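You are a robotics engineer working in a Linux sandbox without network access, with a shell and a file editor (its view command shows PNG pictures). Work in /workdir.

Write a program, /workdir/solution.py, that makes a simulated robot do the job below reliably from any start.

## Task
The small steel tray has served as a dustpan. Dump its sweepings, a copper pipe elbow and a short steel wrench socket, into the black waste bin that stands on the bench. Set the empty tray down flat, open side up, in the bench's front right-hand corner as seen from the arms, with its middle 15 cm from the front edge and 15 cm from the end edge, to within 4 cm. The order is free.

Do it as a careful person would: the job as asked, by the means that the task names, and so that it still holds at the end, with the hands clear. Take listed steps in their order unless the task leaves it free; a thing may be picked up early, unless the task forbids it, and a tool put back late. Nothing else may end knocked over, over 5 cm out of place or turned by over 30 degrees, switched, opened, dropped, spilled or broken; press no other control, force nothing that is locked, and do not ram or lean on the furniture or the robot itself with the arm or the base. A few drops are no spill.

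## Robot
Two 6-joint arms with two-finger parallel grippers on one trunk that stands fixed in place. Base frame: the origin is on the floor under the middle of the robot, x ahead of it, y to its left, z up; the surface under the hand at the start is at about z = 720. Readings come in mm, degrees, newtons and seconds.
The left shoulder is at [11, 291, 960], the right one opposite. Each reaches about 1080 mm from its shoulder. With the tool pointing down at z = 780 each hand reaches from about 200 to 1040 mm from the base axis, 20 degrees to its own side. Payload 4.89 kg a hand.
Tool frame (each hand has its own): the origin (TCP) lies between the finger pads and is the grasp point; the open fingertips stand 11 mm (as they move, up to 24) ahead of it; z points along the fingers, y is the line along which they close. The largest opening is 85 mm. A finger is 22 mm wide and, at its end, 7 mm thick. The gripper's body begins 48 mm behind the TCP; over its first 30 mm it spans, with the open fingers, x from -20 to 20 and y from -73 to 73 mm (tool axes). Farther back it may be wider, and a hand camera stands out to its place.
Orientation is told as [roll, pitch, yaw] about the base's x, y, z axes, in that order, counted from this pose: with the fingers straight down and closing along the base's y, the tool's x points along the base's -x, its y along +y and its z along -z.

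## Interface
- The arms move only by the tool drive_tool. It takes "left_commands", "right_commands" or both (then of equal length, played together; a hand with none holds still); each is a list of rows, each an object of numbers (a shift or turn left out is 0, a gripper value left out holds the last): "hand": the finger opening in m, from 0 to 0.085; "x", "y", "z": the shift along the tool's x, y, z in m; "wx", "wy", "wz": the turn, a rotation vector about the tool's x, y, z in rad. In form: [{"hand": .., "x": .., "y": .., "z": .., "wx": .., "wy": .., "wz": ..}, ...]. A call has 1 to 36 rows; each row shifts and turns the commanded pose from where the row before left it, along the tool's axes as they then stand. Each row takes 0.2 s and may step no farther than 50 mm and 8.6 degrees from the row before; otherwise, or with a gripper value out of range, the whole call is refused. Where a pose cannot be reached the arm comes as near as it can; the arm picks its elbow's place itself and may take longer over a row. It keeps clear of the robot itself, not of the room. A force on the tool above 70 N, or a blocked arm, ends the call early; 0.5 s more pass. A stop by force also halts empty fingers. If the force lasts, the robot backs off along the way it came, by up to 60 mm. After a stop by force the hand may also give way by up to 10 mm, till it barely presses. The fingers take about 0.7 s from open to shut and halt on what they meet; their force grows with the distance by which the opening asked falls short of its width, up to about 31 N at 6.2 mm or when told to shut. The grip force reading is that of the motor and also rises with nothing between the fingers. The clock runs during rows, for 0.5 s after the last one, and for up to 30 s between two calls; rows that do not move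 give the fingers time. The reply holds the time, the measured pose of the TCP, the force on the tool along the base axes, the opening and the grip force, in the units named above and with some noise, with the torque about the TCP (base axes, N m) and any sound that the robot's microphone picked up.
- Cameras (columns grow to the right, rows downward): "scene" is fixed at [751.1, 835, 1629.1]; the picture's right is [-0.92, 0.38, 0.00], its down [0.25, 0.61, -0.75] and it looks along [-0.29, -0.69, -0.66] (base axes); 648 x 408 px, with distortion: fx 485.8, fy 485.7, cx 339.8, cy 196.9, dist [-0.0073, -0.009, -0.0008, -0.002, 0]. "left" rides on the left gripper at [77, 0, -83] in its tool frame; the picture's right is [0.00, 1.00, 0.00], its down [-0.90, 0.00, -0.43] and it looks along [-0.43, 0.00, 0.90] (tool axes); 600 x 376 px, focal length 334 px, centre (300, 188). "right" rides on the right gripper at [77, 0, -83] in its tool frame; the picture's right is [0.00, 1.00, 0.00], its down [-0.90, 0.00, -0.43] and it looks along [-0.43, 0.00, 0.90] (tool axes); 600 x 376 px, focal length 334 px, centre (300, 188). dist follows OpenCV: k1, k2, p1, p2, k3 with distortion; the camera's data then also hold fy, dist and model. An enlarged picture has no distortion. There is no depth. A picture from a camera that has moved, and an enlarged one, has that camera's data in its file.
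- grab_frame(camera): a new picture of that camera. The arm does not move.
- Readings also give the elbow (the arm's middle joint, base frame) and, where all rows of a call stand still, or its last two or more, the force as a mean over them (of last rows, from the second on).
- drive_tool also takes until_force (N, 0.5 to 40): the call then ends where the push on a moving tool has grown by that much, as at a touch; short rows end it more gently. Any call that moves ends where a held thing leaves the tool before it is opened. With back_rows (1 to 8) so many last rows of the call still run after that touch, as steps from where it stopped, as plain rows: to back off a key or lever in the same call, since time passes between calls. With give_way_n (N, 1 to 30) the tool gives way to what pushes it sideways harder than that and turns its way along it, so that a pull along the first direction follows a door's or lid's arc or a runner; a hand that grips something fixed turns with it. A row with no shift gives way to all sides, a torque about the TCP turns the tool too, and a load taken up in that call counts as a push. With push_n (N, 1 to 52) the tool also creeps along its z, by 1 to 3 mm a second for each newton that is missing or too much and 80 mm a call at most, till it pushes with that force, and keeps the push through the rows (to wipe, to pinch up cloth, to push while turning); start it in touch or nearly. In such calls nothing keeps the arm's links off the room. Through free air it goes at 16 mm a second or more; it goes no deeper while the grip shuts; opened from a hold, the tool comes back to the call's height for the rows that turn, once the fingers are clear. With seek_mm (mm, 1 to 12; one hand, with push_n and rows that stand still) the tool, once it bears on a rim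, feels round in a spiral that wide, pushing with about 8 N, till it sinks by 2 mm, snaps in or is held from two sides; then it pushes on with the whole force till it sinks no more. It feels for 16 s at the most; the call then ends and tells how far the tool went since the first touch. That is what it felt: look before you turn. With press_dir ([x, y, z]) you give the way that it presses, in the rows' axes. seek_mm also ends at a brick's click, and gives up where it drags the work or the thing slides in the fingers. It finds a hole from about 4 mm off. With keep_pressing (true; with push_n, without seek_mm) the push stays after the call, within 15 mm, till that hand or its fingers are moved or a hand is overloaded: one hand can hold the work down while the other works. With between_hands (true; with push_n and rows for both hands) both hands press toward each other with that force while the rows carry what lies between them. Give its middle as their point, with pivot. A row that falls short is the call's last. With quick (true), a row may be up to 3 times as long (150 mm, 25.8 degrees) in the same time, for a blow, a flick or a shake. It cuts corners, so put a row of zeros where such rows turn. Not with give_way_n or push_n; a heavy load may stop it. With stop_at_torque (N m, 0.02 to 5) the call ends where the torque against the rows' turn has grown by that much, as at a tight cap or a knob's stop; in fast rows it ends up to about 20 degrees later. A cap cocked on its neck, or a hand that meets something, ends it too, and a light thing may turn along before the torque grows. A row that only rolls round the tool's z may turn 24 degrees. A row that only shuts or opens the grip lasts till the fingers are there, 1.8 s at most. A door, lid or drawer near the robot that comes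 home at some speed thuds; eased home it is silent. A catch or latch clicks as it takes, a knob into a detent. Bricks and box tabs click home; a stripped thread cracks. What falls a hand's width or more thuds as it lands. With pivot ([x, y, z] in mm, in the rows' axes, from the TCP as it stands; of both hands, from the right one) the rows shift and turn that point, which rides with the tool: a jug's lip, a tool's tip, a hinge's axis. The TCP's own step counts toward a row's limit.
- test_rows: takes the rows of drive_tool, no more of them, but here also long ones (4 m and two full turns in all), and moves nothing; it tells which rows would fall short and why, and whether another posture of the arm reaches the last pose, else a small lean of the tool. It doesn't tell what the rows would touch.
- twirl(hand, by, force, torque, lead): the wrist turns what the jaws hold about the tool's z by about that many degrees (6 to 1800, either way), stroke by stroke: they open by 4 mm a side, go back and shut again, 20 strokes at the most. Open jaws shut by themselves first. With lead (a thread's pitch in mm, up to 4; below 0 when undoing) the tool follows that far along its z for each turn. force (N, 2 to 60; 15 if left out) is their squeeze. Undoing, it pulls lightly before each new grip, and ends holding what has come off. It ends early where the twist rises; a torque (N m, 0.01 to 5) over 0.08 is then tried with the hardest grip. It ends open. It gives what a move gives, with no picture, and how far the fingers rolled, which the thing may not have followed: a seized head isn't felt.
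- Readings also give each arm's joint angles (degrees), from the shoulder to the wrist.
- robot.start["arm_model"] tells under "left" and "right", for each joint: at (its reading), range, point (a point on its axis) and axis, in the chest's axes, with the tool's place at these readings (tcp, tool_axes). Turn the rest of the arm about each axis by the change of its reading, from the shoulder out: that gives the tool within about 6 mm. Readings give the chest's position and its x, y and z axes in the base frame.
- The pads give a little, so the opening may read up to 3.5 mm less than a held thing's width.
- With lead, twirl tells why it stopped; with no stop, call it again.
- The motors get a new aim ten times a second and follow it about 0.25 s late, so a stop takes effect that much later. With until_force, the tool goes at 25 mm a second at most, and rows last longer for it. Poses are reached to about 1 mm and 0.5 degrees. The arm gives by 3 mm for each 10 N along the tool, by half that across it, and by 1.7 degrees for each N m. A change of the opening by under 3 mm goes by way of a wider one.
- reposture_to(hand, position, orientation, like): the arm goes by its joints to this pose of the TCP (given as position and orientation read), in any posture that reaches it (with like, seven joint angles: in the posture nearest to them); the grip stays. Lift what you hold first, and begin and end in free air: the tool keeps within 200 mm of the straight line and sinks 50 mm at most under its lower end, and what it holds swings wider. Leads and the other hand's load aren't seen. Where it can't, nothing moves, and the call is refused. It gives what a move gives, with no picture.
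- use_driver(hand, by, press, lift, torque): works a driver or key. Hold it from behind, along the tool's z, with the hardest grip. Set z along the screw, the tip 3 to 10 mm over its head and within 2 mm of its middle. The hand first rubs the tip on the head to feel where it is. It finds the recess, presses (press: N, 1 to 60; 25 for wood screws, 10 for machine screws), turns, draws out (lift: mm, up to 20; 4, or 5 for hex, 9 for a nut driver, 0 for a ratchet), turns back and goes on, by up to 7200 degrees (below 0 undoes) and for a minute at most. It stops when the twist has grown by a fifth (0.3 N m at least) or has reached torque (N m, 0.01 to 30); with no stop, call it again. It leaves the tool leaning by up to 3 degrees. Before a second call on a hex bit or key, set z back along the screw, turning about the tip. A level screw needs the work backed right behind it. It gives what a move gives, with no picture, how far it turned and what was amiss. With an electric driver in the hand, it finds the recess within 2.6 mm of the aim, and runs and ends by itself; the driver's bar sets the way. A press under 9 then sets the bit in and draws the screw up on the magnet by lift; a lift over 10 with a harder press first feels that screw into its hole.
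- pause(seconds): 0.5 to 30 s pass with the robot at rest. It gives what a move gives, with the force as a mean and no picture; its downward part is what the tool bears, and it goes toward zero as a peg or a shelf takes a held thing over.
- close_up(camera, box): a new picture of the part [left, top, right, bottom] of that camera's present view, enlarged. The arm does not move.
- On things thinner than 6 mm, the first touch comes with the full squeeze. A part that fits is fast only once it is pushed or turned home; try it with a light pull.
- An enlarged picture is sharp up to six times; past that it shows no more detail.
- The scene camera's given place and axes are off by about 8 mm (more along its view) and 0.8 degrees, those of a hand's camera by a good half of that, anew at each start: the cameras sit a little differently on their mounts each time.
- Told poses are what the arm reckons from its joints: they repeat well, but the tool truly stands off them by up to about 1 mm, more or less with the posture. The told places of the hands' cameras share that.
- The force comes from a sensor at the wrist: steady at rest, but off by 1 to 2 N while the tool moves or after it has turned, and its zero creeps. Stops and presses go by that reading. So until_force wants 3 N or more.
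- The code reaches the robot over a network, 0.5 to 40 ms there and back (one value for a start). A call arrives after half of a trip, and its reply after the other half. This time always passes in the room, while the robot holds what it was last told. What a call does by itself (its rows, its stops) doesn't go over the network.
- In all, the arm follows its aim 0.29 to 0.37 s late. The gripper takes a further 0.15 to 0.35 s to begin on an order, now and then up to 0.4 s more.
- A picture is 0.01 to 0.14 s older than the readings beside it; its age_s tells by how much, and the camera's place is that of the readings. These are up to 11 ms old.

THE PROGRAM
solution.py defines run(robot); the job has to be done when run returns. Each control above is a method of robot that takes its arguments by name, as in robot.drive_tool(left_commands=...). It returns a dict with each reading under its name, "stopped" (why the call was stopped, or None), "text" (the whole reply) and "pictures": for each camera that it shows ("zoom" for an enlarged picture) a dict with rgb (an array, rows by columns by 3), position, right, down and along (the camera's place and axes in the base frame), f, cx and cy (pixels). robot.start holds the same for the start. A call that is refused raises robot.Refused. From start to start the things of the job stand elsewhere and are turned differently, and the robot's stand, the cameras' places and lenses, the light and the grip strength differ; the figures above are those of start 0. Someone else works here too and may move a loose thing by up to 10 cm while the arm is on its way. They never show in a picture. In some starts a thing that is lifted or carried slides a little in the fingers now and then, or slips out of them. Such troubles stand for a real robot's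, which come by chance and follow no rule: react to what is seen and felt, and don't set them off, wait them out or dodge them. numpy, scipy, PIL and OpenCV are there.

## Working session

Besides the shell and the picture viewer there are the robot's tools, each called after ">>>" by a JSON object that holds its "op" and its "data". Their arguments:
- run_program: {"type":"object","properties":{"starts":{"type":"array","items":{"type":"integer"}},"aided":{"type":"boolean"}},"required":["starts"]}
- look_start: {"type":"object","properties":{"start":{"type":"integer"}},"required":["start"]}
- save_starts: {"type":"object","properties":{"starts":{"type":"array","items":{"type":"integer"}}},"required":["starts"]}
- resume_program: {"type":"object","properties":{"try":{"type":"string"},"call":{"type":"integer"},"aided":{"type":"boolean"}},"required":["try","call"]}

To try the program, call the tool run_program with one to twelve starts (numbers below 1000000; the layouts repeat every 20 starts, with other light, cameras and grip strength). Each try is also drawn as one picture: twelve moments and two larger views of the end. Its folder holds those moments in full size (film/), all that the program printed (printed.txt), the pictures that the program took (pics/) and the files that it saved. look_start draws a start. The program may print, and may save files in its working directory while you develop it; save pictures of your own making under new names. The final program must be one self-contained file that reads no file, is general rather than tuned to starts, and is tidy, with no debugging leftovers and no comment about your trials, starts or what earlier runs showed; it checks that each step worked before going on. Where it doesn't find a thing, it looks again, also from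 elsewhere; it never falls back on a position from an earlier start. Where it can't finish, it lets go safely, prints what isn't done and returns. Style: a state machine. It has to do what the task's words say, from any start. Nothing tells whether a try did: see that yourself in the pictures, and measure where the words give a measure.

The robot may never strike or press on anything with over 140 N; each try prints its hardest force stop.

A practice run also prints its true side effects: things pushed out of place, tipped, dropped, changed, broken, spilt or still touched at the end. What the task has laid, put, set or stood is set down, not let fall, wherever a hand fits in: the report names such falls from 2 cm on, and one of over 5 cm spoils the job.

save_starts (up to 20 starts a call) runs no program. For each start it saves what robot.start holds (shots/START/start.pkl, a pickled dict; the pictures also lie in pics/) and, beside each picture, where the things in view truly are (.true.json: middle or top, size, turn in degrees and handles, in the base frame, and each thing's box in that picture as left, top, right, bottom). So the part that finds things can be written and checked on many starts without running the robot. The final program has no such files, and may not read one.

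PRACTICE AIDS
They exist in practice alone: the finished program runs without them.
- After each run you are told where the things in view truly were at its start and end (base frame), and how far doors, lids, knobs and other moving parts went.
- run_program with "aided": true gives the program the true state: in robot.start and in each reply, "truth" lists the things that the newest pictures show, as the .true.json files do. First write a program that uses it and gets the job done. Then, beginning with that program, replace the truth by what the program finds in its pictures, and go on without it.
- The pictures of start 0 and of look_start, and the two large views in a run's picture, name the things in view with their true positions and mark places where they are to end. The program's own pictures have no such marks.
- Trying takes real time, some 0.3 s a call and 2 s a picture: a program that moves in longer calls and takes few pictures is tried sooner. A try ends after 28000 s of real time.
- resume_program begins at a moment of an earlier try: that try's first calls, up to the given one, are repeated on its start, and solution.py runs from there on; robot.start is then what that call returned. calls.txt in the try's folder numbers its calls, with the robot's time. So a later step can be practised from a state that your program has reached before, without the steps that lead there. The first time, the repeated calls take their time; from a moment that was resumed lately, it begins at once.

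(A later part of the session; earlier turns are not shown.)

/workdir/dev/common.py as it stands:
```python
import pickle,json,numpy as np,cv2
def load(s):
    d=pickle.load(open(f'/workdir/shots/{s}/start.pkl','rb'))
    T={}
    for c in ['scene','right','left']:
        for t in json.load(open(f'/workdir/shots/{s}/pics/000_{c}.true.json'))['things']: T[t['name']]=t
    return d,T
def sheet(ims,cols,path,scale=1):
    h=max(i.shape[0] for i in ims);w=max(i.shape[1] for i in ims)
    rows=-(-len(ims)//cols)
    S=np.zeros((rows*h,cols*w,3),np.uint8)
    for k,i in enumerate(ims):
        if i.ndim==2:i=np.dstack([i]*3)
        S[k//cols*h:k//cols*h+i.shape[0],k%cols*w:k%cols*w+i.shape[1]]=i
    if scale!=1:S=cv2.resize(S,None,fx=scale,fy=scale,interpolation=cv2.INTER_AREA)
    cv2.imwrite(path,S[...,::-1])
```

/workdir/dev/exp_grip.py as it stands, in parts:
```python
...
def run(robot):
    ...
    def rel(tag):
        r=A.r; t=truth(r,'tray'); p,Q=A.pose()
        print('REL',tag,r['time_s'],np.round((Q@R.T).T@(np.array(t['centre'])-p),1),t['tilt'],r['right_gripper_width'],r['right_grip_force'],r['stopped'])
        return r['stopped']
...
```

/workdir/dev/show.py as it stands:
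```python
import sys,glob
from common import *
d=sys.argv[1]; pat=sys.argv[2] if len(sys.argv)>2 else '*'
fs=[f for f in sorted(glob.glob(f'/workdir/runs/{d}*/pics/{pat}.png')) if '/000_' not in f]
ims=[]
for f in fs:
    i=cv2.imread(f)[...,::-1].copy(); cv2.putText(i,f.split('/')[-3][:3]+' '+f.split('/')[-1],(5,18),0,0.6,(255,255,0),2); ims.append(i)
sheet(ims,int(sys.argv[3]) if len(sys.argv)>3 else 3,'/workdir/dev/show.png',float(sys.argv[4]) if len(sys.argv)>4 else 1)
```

```bash
cd /workdir; (cat dev/base.py dev/kin.py dev/exp_grip.py; echo "LAM=0;DX=0;UPBY=1.0;SHUT=0.0012") > solution.py; cat > dev/rel.py <<'E'
import sys,glob,re
for d in sorted(glob.glob(f'/workdir/runs/{sys.argv[1]}*')):
    o=[];last=None
    for l in open(d+'/log.txt'):
        m=re.match(r'REL (\S+) (\S+) \[(.*)\] (\S+) (\S+) (\S+) (.*)',l)
        if m:
            v=[round(float(x)) for x in m.group(3).split()]; key=(v[2],int(m.group(4)))
            if last is None or abs(key[0]-last[0])>1 or abs(key[1]-last[1])>1 or m.group(1)=='final' or m.group(7)!='None':
                o.append(f't{m.group(2)}:{v} {m.group(4)}deg w{m.group(5)} F{m.group(6)}'); last=key
    print(d[-12:],' | '.join(o))
E
```

```text
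(no output)
```

>>> {"op": "run_program", "data": {"starts": [0,4,9,1,17], "aided": true}}

```text
start 0: the program ran to its end; ended at 25 s after 14 calls; force stops 0; side effects: screw tray was dropped, not set down; picture: runs/005_start0/film.png
truly, at the start (base frame, mm): copper elbow middle [684.0, -70.0, 736.0], turned -90.0 degrees; waste bin middle [620.0, 411.0, 855.0], turned -18.0 degrees; socket middle [632.0, -70.0, 738.0], turned -90.0 degrees; screw tray middle [660.0, -70.0, 728.0], turned -90.0 degrees; plank bench top top [990.0, 90.0, 720.0], turned -90.0 degrees
truly, at the end (base frame, mm): copper elbow middle [685.0, -26.0, 736.0], turned -28.0 degrees; waste bin middle [620.0, 411.0, 855.0], turned -18.0 degrees; socket middle [643.0, -54.0, 732.0], turned -12.0 degrees; screw tray middle [667.0, -35.0, 728.0], turned -92.0 degrees; plank bench top top [990.0, 90.0, 720.0], turned -90.0 degrees; sealed battery No. 1 middle [880.0, -100.0, 770.0], turned -86.0 degrees; sealed battery No. 2 middle [860.0, -280.0, 770.0], turned -93.0 degrees

start 4: the program ran to its end; ended at 47 s after 24 calls; force stops 0; side effects: screw tray was dropped, not set down; picture: runs/005_start4/film.png
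truly, at the start (base frame, mm): copper elbow middle [684.0, -70.0, 736.0], turned -90.0 degrees; waste bin middle [619.0, 389.0, 855.0], turned 21.0 degrees; socket middle [632.0, -70.0, 738.0], turned -90.0 degrees; screw tray middle [660.0, -70.0, 728.0], turned -90.0 degrees; plank bench top top [990.0, 90.0, 720.0], turned -90.0 degrees
truly, at the end (base frame, mm): copper elbow middle [663.0, -120.0, 740.0], turned -38.0 degrees; waste bin middle [619.0, 389.0, 855.0], turned 21.0 degrees; socket middle [616.0, -106.0, 733.0], turned -21.0 degrees; screw tray middle [647.0, -77.0, 728.0], turned -79.0 degrees; plank bench top top [990.0, 90.0, 720.0], turned -90.0 degrees; sealed battery No. 1 middle [880.0, -100.0, 770.0], turned -86.0 degrees; sealed battery No. 2 middle [860.0, -280.0, 770.0], turned -93.0 degrees

start 9: the program ran to its end; ended at 33 s after 18 calls; force stops 0; side effects: screw tray was dropped, not set down; picture: runs/005_start9/film.png
truly, at the start (base frame, mm): copper elbow middle [734.0, 30.0, 736.0], turned -90.0 degrees; waste bin middle [671.0, 309.0, 855.0], turned -92.0 degrees; socket middle [682.0, 30.0, 738.0], turned -90.0 degrees; screw tray middle [710.0, 30.0, 728.0], turned -90.0 degrees; plank bench top top [1040.0, 190.0, 720.0], turned -90.0 degrees
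truly, at the end (base frame, mm): copper elbow middle [673.0, 3.0, 742.0], turned 91.0 degrees; waste bin middle [671.0, 309.0, 855.0], turned -92.0 degrees; socket middle [690.0, 49.0, 738.0], turned 159.0 degrees; screw tray middle [713.0, 19.0, 728.0], turned -89.0 degrees; plank bench top top [1040.0, 190.0, 720.0], turned -90.0 degrees; sealed battery No. 1 middle [930.0, 0.0, 770.0], turned -86.0 degrees; sealed battery No. 2 middle [910.0, -180.0, 770.0], turned -93.0 degrees; tape measure middle [1050.0, 0.0, 753.0], turned -60.0 degrees

start 1: the program ran to its end; ended at 61 s after 29 calls; force stops 0; side effects: screw tray is still touched; picture: runs/005_start1/film.png
truly, at the start (base frame, mm): copper elbow middle [734.0, -20.0, 736.0], turned -90.0 degrees; waste bin middle [684.0, 309.0, 855.0], turned -113.0 degrees; socket middle [682.0, -20.0, 738.0], turned -90.0 degrees; screw tray middle [710.0, -20.0, 728.0], turned -90.0 degrees; plank bench top top [1040.0, 140.0, 720.0], turned -90.0 degrees
truly, at the end (base frame, mm): copper elbow middle [733.0, -271.0, 796.0], turned -90.0 degrees; waste bin middle [684.0, 309.0, 855.0], turned -113.0 degrees; socket middle [681.0, -271.0, 798.0], turned -90.0 degrees; screw tray middle [709.0, -272.0, 788.0], turned -90.0 degrees; plank bench top top [1040.0, 140.0, 720.0], turned -90.0 degrees; sealed battery No. 2 middle [910.0, -230.0, 770.0], turned -93.0 degrees; measuring jug middle [980.0, -380.0, 792.0], turned 70.0 degrees; sealed battery No. 1 middle [930.0, -50.0, 770.0], turned -86.0 degrees; sponge middle [1060.0, -210.0, 736.0]; tape measure middle [1050.0, -50.0, 753.0], turned -60.0 degrees

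start 17: the program ran to its end; ended at 59 s after 29 calls; force stops 0; side effects: screw tray is still touched; picture: runs/005_start17/film.png
truly, at the start (base frame, mm): copper elbow middle [634.0, 30.0, 736.0], turned -90.0 degrees; waste bin middle [607.0, 227.0, 855.0], turned 1.0 degrees; socket middle [582.0, 30.0, 738.0], turned -90.0 degrees; screw tray middle [610.0, 30.0, 728.0], turned -90.0 degrees; plank bench top top [940.0, 190.0, 720.0], turned -90.0 degrees
truly, at the end (base frame, mm): copper elbow middle [634.0, -219.0, 795.0], turned -90.0 degrees; waste bin middle [607.0, 227.0, 855.0], turned 1.0 degrees; socket middle [582.0, -219.0, 796.0], turned -90.0 degrees; screw tray middle [610.0, -219.0, 786.0], turned -90.0 degrees; plank bench top top [940.0, 190.0, 720.0], turned -90.0 degrees; sealed battery No. 2 middle [810.0, -180.0, 770.0], turned -93.0 degrees; measuring jug middle [880.0, -330.0, 792.0], turned 70.0 degrees; sealed battery No. 1 middle [830.0, 0.0, 770.0], turned -86.0 degrees; sponge middle [960.0, -160.0, 736.0]; tape measure middle [950.0, 0.0, 753.0], turned -60.0 degrees
```

```bash
cd /workdir; python3 dev/rel.py 005
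```

```text
s/005_start0 t11.0:[1, 43, -22] 0deg w2.8 F26.4 | t16.6:[1, 43, -25] 1deg w3.1 F26.4 | t18.7:[1, 42, -33] 7deg w3.1 F26.2 | t21.4:[1, 40, -40] 14deg w3.1 F25.7 | t24.5:[5, 82, -339] 0deg w0.0 F23.1
s/005_start1 t11.5:[0, 44, -22] 0deg w2.7 F17.5 | t24.7:[0, 43, -22] 2deg w3.1 F17.5 | t60.6:[-1, 43, -22] 1deg w3.1 F17.3
/005_start17 t11.1:[0, 44, -21] 0deg w2.8 F40.4 | t59.2:[0, 44, -22] 1deg w2.8 F40.0
s/005_start4 t10.8:[0, 44, -21] 0deg w2.8 F28.9 | t37.3:[0, 44, -28] 4deg w3.2 F29.6 | t39.9:[1, 43, -30] 4deg w3.2 F29.3 | t42.7:[1, 43, -34] 7deg w3.2 F29.4 | t46.6:[-2, 45, -343] 0deg w0.0 F26.9
s/005_start9 t10.6:[0, 43, -21] 0deg w2.9 F32.1 | t18.1:[0, 43, -31] 4deg w3.2 F32.6 | t32.8:[3, 72, -301] 0deg w0.0 F27.5
```

```bash
cd /workdir; sed -i "s/r\['right_grip_force'\],r\['stopped'\])/str(r['right_grip_force'])+'dz%d'%(truth(r,'elbow')['centre'][2]-truth(r,'socket')['centre'][2]+2),r['stopped'])/" dev/exp_grip.py; (cat dev/base.py dev/kin.py dev/exp_grip.py; echo "LAM=30;DX=22;UPBY=1.0;SHUT=0.0") > solution.py
```

```text
(no output)
```

>>> {"op": "run_program", "data": {"starts": [0,4,9,16], "aided": true}}

```text
start 0: the program ran to its end; ended at 61 s after 29 calls; force stops 0; side effects: screw tray is still touched; screw tray doesn't lie flat; picture: runs/006_start0/film.png
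truly, at the start (base frame, mm): copper elbow middle [684.0, -70.0, 736.0], turned -90.0 degrees; waste bin middle [620.0, 411.0, 855.0], turned -18.0 degrees; socket middle [632.0, -70.0, 738.0], turned -90.0 degrees; screw tray middle [660.0, -70.0, 728.0], turned -90.0 degrees; plank bench top top [990.0, 90.0, 720.0], turned -90.0 degrees
truly, at the end (base frame, mm): copper elbow middle [680.0, -322.0, 792.0], turned -89.0 degrees; waste bin middle [620.0, 411.0, 855.0], turned -18.0 degrees; socket middle [630.0, -320.0, 784.0], turned -91.0 degrees; screw tray middle [660.0, -321.0, 779.0], turned -91.0 degrees; plank bench top top [990.0, 90.0, 720.0], turned -90.0 degrees; sealed battery No. 2 middle [860.0, -280.0, 770.0], turned -93.0 degrees; measuring jug middle [930.0, -430.0, 792.0], turned 70.0 degrees; sealed battery No. 1 middle [880.0, -100.0, 770.0], turned -86.0 degrees; sponge middle [1010.0, -260.0, 736.0]; tape measure middle [1000.0, -100.0, 753.0], turned -60.0 degrees

start 4: the program ran to its end; ended at 59 s after 29 calls; force stops 0; side effects: screw tray is still touched; screw tray doesn't lie flat; picture: runs/006_start4/film.png
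truly, at the start (base frame, mm): copper elbow middle [684.0, -70.0, 736.0], turned -90.0 degrees; waste bin middle [619.0, 389.0, 855.0], turned 21.0 degrees; socket middle [632.0, -70.0, 738.0], turned -90.0 degrees; screw tray middle [660.0, -70.0, 728.0], turned -90.0 degrees; plank bench top top [990.0, 90.0, 720.0], turned -90.0 degrees
truly, at the end (base frame, mm): copper elbow middle [657.0, -304.0, 761.0], turned -90.0 degrees; waste bin middle [619.0, 389.0, 855.0], turned 21.0 degrees; socket middle [629.0, -315.0, 754.0], turned -91.0 degrees; screw tray middle [671.0, -324.0, 764.0], turned -99.0 degrees; plank bench top top [990.0, 90.0, 720.0], turned -90.0 degrees; sealed battery No. 2 middle [860.0, -280.0, 770.0], turned -93.0 degrees; measuring jug middle [930.0, -430.0, 792.0], turned 70.0 degrees; sealed battery No. 1 middle [880.0, -100.0, 770.0], turned -86.0 degrees; tape measure middle [1000.0, -100.0, 753.0], turned -60.0 degrees

start 9: the program ran to its end; ended at 59 s after 29 calls; force stops 0; side effects: screw tray is still touched; screw tray doesn't lie flat; picture: runs/006_start9/film.png
truly, at the start (base frame, mm): copper elbow middle [734.0, 30.0, 736.0], turned -90.0 degrees; waste bin middle [671.0, 309.0, 855.0], turned -92.0 degrees; socket middle [682.0, 30.0, 738.0], turned -90.0 degrees; screw tray middle [710.0, 30.0, 728.0], turned -90.0 degrees; plank bench top top [1040.0, 190.0, 720.0], turned -90.0 degrees
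truly, at the end (base frame, mm): copper elbow middle [699.0, -210.0, 781.0], turned -82.0 degrees; waste bin middle [671.0, 309.0, 855.0], turned -92.0 degrees; socket middle [670.0, -218.0, 775.0], turned -94.0 degrees; screw tray middle [713.0, -222.0, 777.0], turned -92.0 degrees; plank bench top top [1040.0, 190.0, 720.0], turned -90.0 degrees; sealed battery No. 2 middle [910.0, -180.0, 770.0], turned -93.0 degrees; measuring jug middle [980.0, -330.0, 792.0], turned 70.0 degrees; sealed battery No. 1 middle [930.0, 0.0, 770.0], turned -86.0 degrees; sponge middle [1060.0, -160.0, 736.0]; tape measure middle [1050.0, 0.0, 753.0], turned -60.0 degrees

start 16: the program ran to its end; ended at 59 s after 29 calls; force stops 0; side effects: screw tray is still touched; screw tray doesn't lie flat; picture: runs/006_start16/film.png
truly, at the start (base frame, mm): copper elbow middle [634.0, -20.0, 736.0], turned -90.0 degrees; waste bin middle [582.0, 229.0, 855.0], turned -84.0 degrees; socket middle [582.0, -20.0, 738.0], turned -90.0 degrees; screw tray middle [610.0, -20.0, 728.0], turned -90.0 degrees; plank bench top top [940.0, 140.0, 720.0], turned -90.0 degrees
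truly, at the end (base frame, mm): copper elbow middle [600.0, -264.0, 781.0], turned -85.0 degrees; waste bin middle [582.0, 229.0, 855.0], turned -84.0 degrees; socket middle [570.0, -269.0, 774.0], turned -89.0 degrees; screw tray middle [614.0, -272.0, 777.0], turned -92.0 degrees; plank bench top top [940.0, 140.0, 720.0], turned -90.0 degrees; sealed battery No. 2 middle [810.0, -230.0, 770.0], turned -93.0 degrees; measuring jug middle [880.0, -380.0, 792.0], turned 70.0 degrees; sealed battery No. 1 middle [830.0, -50.0, 770.0], turned -86.0 degrees; sponge middle [960.0, -210.0, 736.0]; tape measure middle [950.0, -50.0, 753.0], turned -60.0 degrees
```

```bash
cd /workdir; python3 dev/rel.py 006; grep touch runs/006*/log.txt; cd dev; python3 show.py 006 '*' 4 0.7
```

```text
s/006_start0 t11.4:[-10, 43, -24] 0deg w2.8 F26.3dz0 | t34.3:[-9, 43, -28] 4deg w3.1 F26.2dz5 | t48.3:[-9, 43, -28] 6deg w3.1 F26.1dz6 | t60.6:[-8, 42, -32] 11deg w3.1 F26.3dz11 | t60.6:[-8, 42, -32] 11deg w3.1 F26.3dz11
/006_start16 t11.4:[-10, 43, -24] 0deg w3.0 F34.2dz0 | t16.8:[-9, 44, -26] 4deg w3.0 F34.0dz4 | t30.8:[-8, 44, -28] 7deg w3.3 F34.3dz7 | t52.4:[-8, 43, -30] 10deg w3.3 F34.0dz9 | t54.4:[-6, 44, -33] 14deg w3.3 F33.3dz13 | t56.4:[-6, 44, -35] 17deg w3.3 F34.2dz10 | t59.0:[-5, 43, -35] 17deg w3.3 F34.3dz9
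s/006_start4 t11.2:[-10, 44, -22] 0deg w2.8 F29.3dz0 | t14.6:[-9, 44, -26] 3deg w3.2 F29.5dz3 | t33.5:[-8, 44, -30] 11deg w3.2 F28.9dz10 | t40.1:[-7, 43, -32] 14deg w3.2 F29.2dz13 | t52.3:[-7, 44, -34] 16deg w3.2 F29.7dz8 | t54.3:[-5, 43, -36] 20deg w3.2 F29.9dz9 | t58.9:[1, 40, -47] 30deg w3.6 F29.1dz9 | t58.9:[1, 40, -47] 30deg w3.6 F29.1dz9
s/006_start9 t10.8:[-10, 43, -24] 0deg w2.9 F32.3dz0 | t18.4:[-9, 43, -27] 5deg w3.2 F31.7dz5 | t21.0:[-8, 43, -30] 9deg w3.2 F32.0dz9 | t25.9:[-7, 43, -32] 12deg w3.2 F32.0dz11 | t49.4:[-7, 43, -33] 14deg w3.2 F32.2dz14 | t56.2:[-6, 43, -36] 17deg w3.2 F32.2dz9 | t58.8:[-6, 42, -36] 17deg w3.2 F31.6dz8
runs/006_start0/log.txt:touch [ 0.3        -0.5         0.71539031]
runs/006_start16/log.txt:touch [0.9        0.2        0.41539031]
runs/006_start4/log.txt:touch [ 0.2        -0.2        -0.68460969]
runs/006_start9/log.txt:touch [0.6        0.3        0.41539031]
```

View /workdir/dev/show.png

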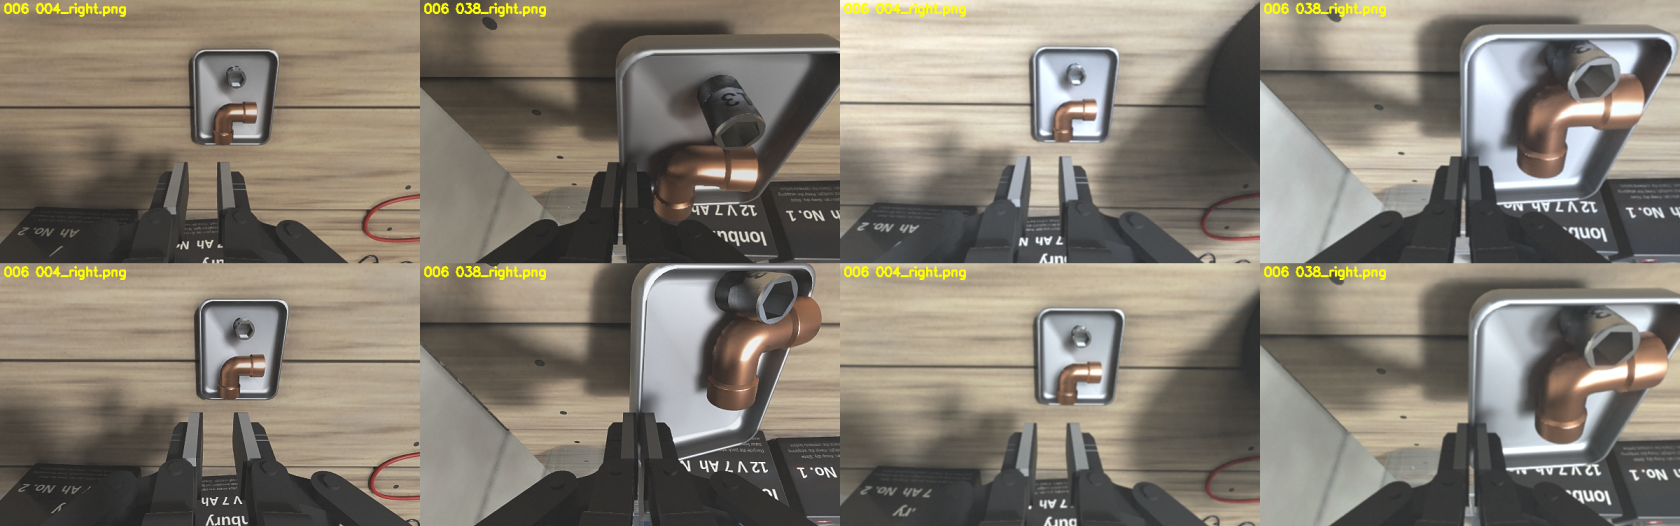

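>>> {"op": "save_starts", "data": {"starts": [20,21,22,23,24,25,26,27,28,29,30,31,32,33,34,35,36,37,38,39]}}

```text
shots/20: start.pkl, pics/000_scene.true.json, pics/000_right.true.json, pics/000_left.true.json
shots/21: start.pkl, pics/000_scene.true.json, pics/000_right.true.json, pics/000_left.true.json
shots/22: start.pkl, pics/000_scene.true.json, pics/000_right.true.json, pics/000_left.true.json
shots/23: start.pkl, pics/000_scene.true.json, pics/000_right.true.json, pics/000_left.true.json
shots/24: start.pkl, pics/000_scene.true.json, pics/000_right.true.json, pics/000_left.true.json
shots/25: start.pkl, pics/000_scene.true.json, pics/000_right.true.json, pics/000_left.true.json
shots/26: start.pkl, pics/000_scene.true.json, pics/000_right.true.json, pics/000_left.true.json
shots/27: start.pkl, pics/000_scene.true.json, pics/000_right.true.json, pics/000_left.true.json
shots/28: start.pkl, pics/000_scene.true.json, pics/000_right.true.json, pics/000_left.true.json
shots/29: start.pkl, pics/000_scene.true.json, pics/000_right.true.json, pics/000_left.true.json
shots/30: start.pkl, pics/000_scene.true.json, pics/000_right.true.json, pics/000_left.true.json
shots/31: start.pkl, pics/000_scene.true.json, pics/000_right.true.json, pics/000_left.true.json
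shots/32: start.pkl, pics/000_scene.true.json, pics/000_right.true.json, pics/000_left.true.json
shots/33: start.pkl, pics/000_scene.true.json, pics/000_right.true.json, pics/000_left.true.json
shots/34: start.pkl, pics/000_scene.true.json, pics/000_right.true.json, pics/000_left.true.json
shots/35: start.pkl, pics/000_scene.true.json, pics/000_right.true.json, pics/000_left.true.json
shots/36: start.pkl, pics/000_scene.true.json, pics/000_right.true.json, pics/000_left.true.json
shots/37: start.pkl, pics/000_scene.true.json, pics/000_right.true.json, pics/000_left.true.json
shots/38: start.pkl, pics/000_scene.true.json, pics/000_right.true.json, pics/000_left.true.json
shots/39: start.pkl, pics/000_scene.true.json, pics/000_right.true.json, pics/000_left.true.json
```

>>> {"op": "save_starts", "data": {"starts": [40,41,42,43,44,45,46,47,48,49,50,51,52,53,54,55,56,57,58,59]}}

```text
shots/40: start.pkl, pics/000_scene.true.json, pics/000_right.true.json, pics/000_left.true.json
shots/41: start.pkl, pics/000_scene.true.json, pics/000_right.true.json, pics/000_left.true.json
shots/42: start.pkl, pics/000_scene.true.json, pics/000_right.true.json, pics/000_left.true.json
shots/43: start.pkl, pics/000_scene.true.json, pics/000_right.true.json, pics/000_left.true.json
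shots/44: start.pkl, pics/000_scene.true.json, pics/000_right.true.json, pics/000_left.true.json
shots/45: start.pkl, pics/000_scene.true.json, pics/000_right.true.json, pics/000_left.true.json
shots/46: start.pkl, pics/000_scene.true.json, pics/000_right.true.json, pics/000_left.true.json
shots/47: start.pkl, pics/000_scene.true.json, pics/000_right.true.json, pics/000_left.true.json
shots/48: start.pkl, pics/000_scene.true.json, pics/000_right.true.json, pics/000_left.true.json
shots/49: start.pkl, pics/000_scene.true.json, pics/000_right.true.json, pics/000_left.true.json
shots/50: start.pkl, pics/000_scene.true.json, pics/000_right.true.json, pics/000_left.true.json
shots/51: start.pkl, pics/000_scene.true.json, pics/000_right.true.json, pics/000_left.true.json
shots/52: start.pkl, pics/000_scene.true.json, pics/000_right.true.json, pics/000_left.true.json
shots/53: start.pkl, pics/000_scene.true.json, pics/000_right.true.json, pics/000_left.true.json
shots/54: start.pkl, pics/000_scene.true.json, pics/000_right.true.json, pics/000_left.true.json
shots/55: start.pkl, pics/000_scene.true.json, pics/000_right.true.json, pics/000_left.true.json
shots/56: start.pkl, pics/000_scene.true.json, pics/000_right.true.json, pics/000_left.true.json
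shots/57: start.pkl, pics/000_scene.true.json, pics/000_right.true.json, pics/000_left.true.json
shots/58: start.pkl, pics/000_scene.true.json, pics/000_right.true.json, pics/000_left.true.json
shots/59: start.pkl, pics/000_scene.true.json, pics/000_right.true.json, pics/000_left.true.json
```

```bash
cd /workdir/dev
cat > t3.py <<'E'
from common import *
def project(p,X):
    d=X-p['position']; z=d@p['along']; u=d@p['right']/z; v=d@p['down']/z
    return np.stack([p['f']*u+p['cx'],p.get('fy',p['f'])*v+p['cy']],-1)
ims=[]
for s in [2,6,13,15,27,38]:
    d,T=load(s); p=d['pictures']['right']
    x,y=np.meshgrid(np.arange(250,1100,3.),np.arange(-850,500,3.),indexing='ij')
    uv=project(p,np.dstack([x,y,np.full_like(x,720)])).astype(np.float32)
    o=cv2.remap(p['rgb'],uv,None,cv2.INTER_LINEAR)
    L=np.log(cv2.GaussianBlur(o.astype(np.float32),(0,0),1)+8)
    c=L[...,0]-L[...,2]; g=L.mean(2); G=np.hypot(*np.gradient(g))
    ims+=[o,np.clip(c*300+80,0,255).astype(np.uint8),np.clip(G*2500,0,255).astype(np.uint8)]
sheet(ims,3,'show.png')
for s in range(20,60):
    d,T=load(s); d0,T0=load(s%20)
    print(s,T['screw tray']['centre']==T0['screw tray']['centre'],T['waste bin']['centre']==T0['waste bin']['centre'],np.round(d['pictures']['scene']['position']),d['pictures']['right']['f'],np.round(np.array(d['right_position'])-d0['right_position'])) if s%4==0 else 0
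E
python3 t3.py
```

```text
20 True True [ 965.  759. 2098.] 333.5 [ 14.  30. -13.]
24 True True [1157.  236. 1778.] 333.5 [  6.  13. -38.]
28 True True [ 815. -502. 1666.] 333.5 [ -7. -12.  43.]
32 True True [1154.  722. 1907.] 333.5 [-19. -49.  27.]
36 True True [ 939. -452. 1622.] 333.5 [-59.  72.  75.]
40 True True [1128.  179. 1811.] 333.5 [-149.   87.   93.]
44 True True [ 991.  770. 1563.] 333.5 [ 80. -32. -43.]
48 True True [1054. -228. 1698.] 333.5 [-134.  122.   84.]
52 True True [  54.  620. 1454.] 333.5 [ 0.  3. 22.]
56 True True [ 817. -425. 1709.] 333.5 [ 2.  4. 38.]
```

View /workdir/dev/show.png

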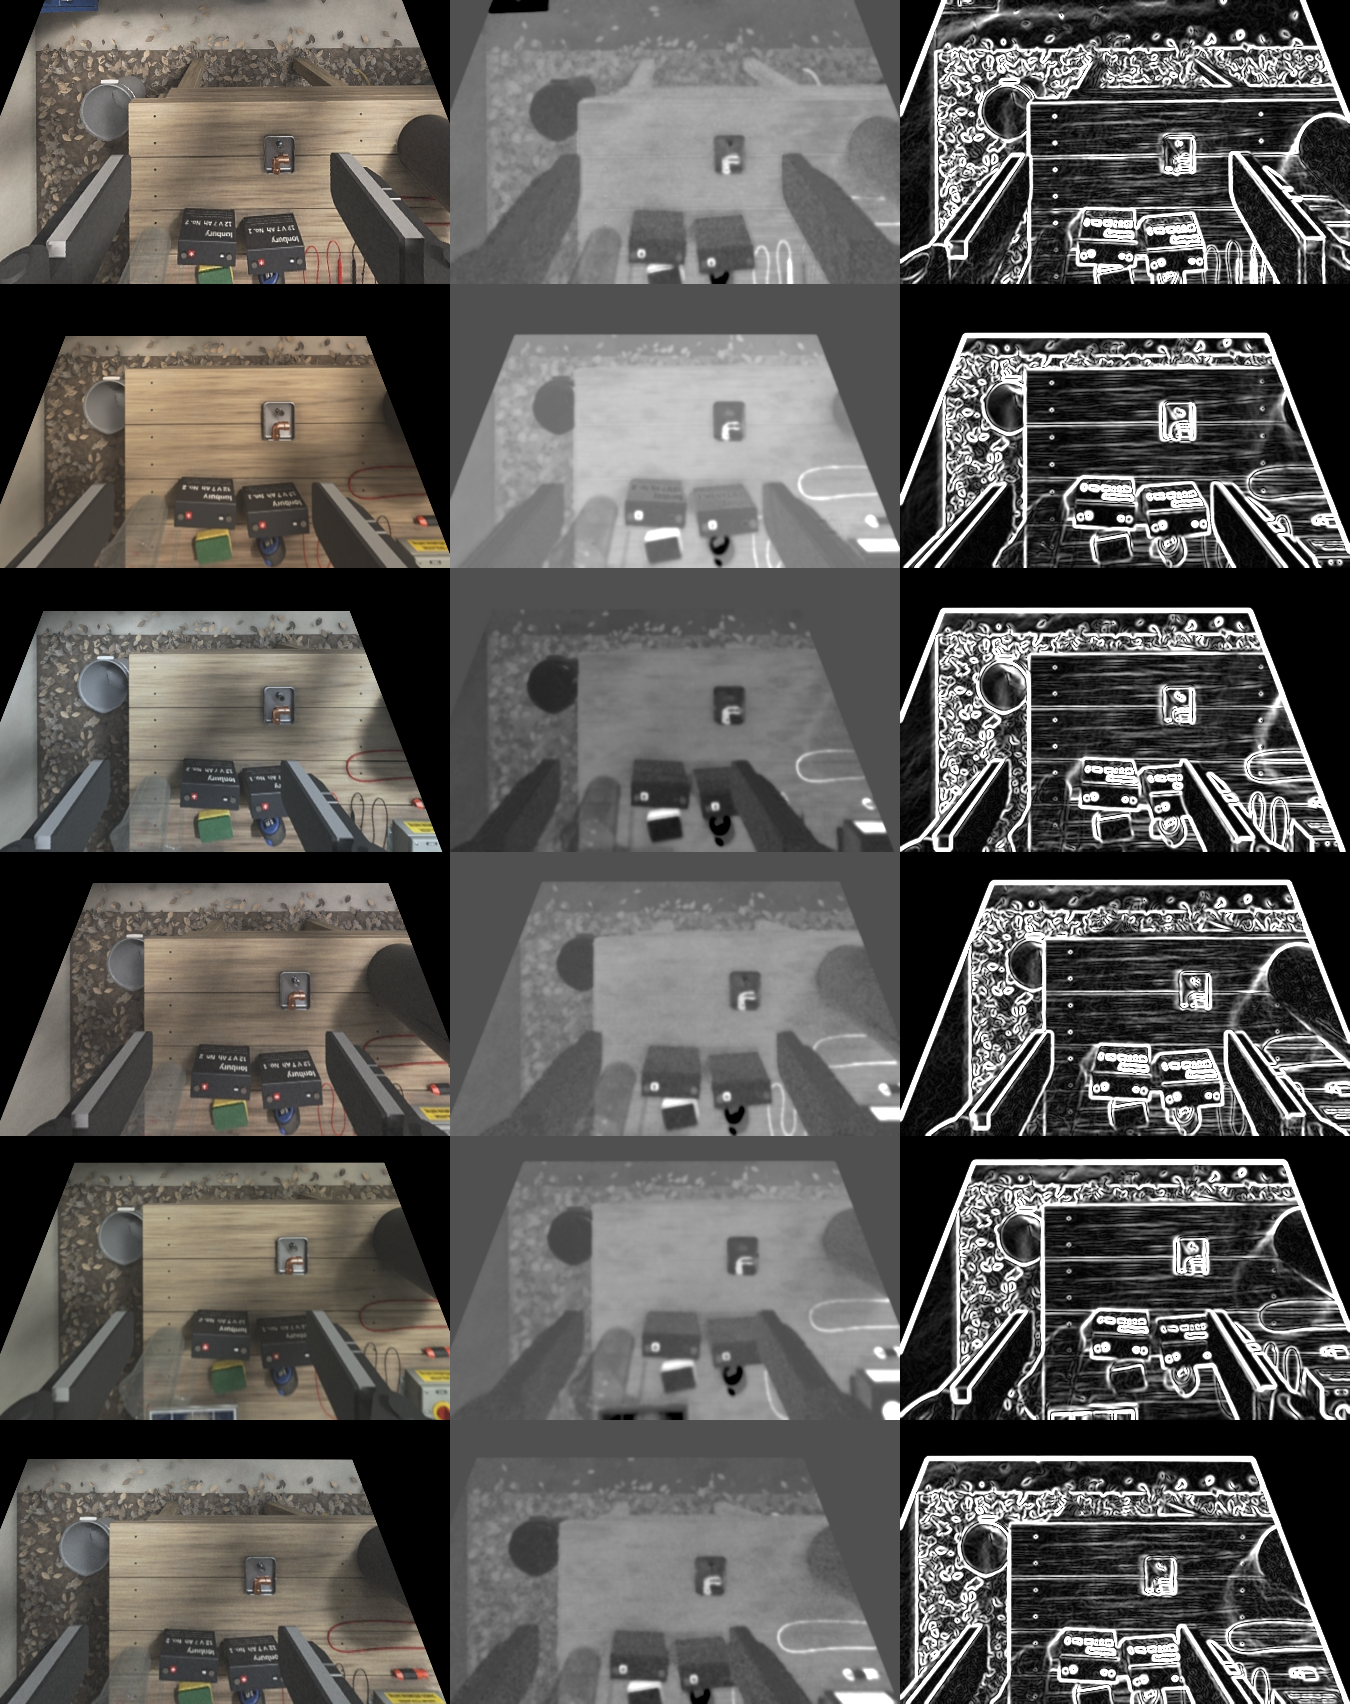

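```bash
cd /workdir/dev; cat > t4.py <<'E'
from common import *; import glob
ims=[]
for s in [1,6,9,17]:
    o=cv2.imread(sorted(glob.glob(f'../runs/003_start{s}/pics/00[1-9]_right.png'))[0])[...,::-1]
    o=cv2.resize(o[50:310,200:440],None,fx=2,fy=2,interpolation=cv2.INTER_CUBIC); ims.append(o)
for o in ims[:4]:
    L=np.log(cv2.GaussianBlur(o.astype(np.float32),(0,0),2)+4); c=L[...,0]-L[...,2]
    ims.append(np.clip((c-np.median(c))*400+150,0,255).astype(np.uint8))
sheet(ims,4,'show.png')
E
python3 t4.py
```

```text
(no output)
```

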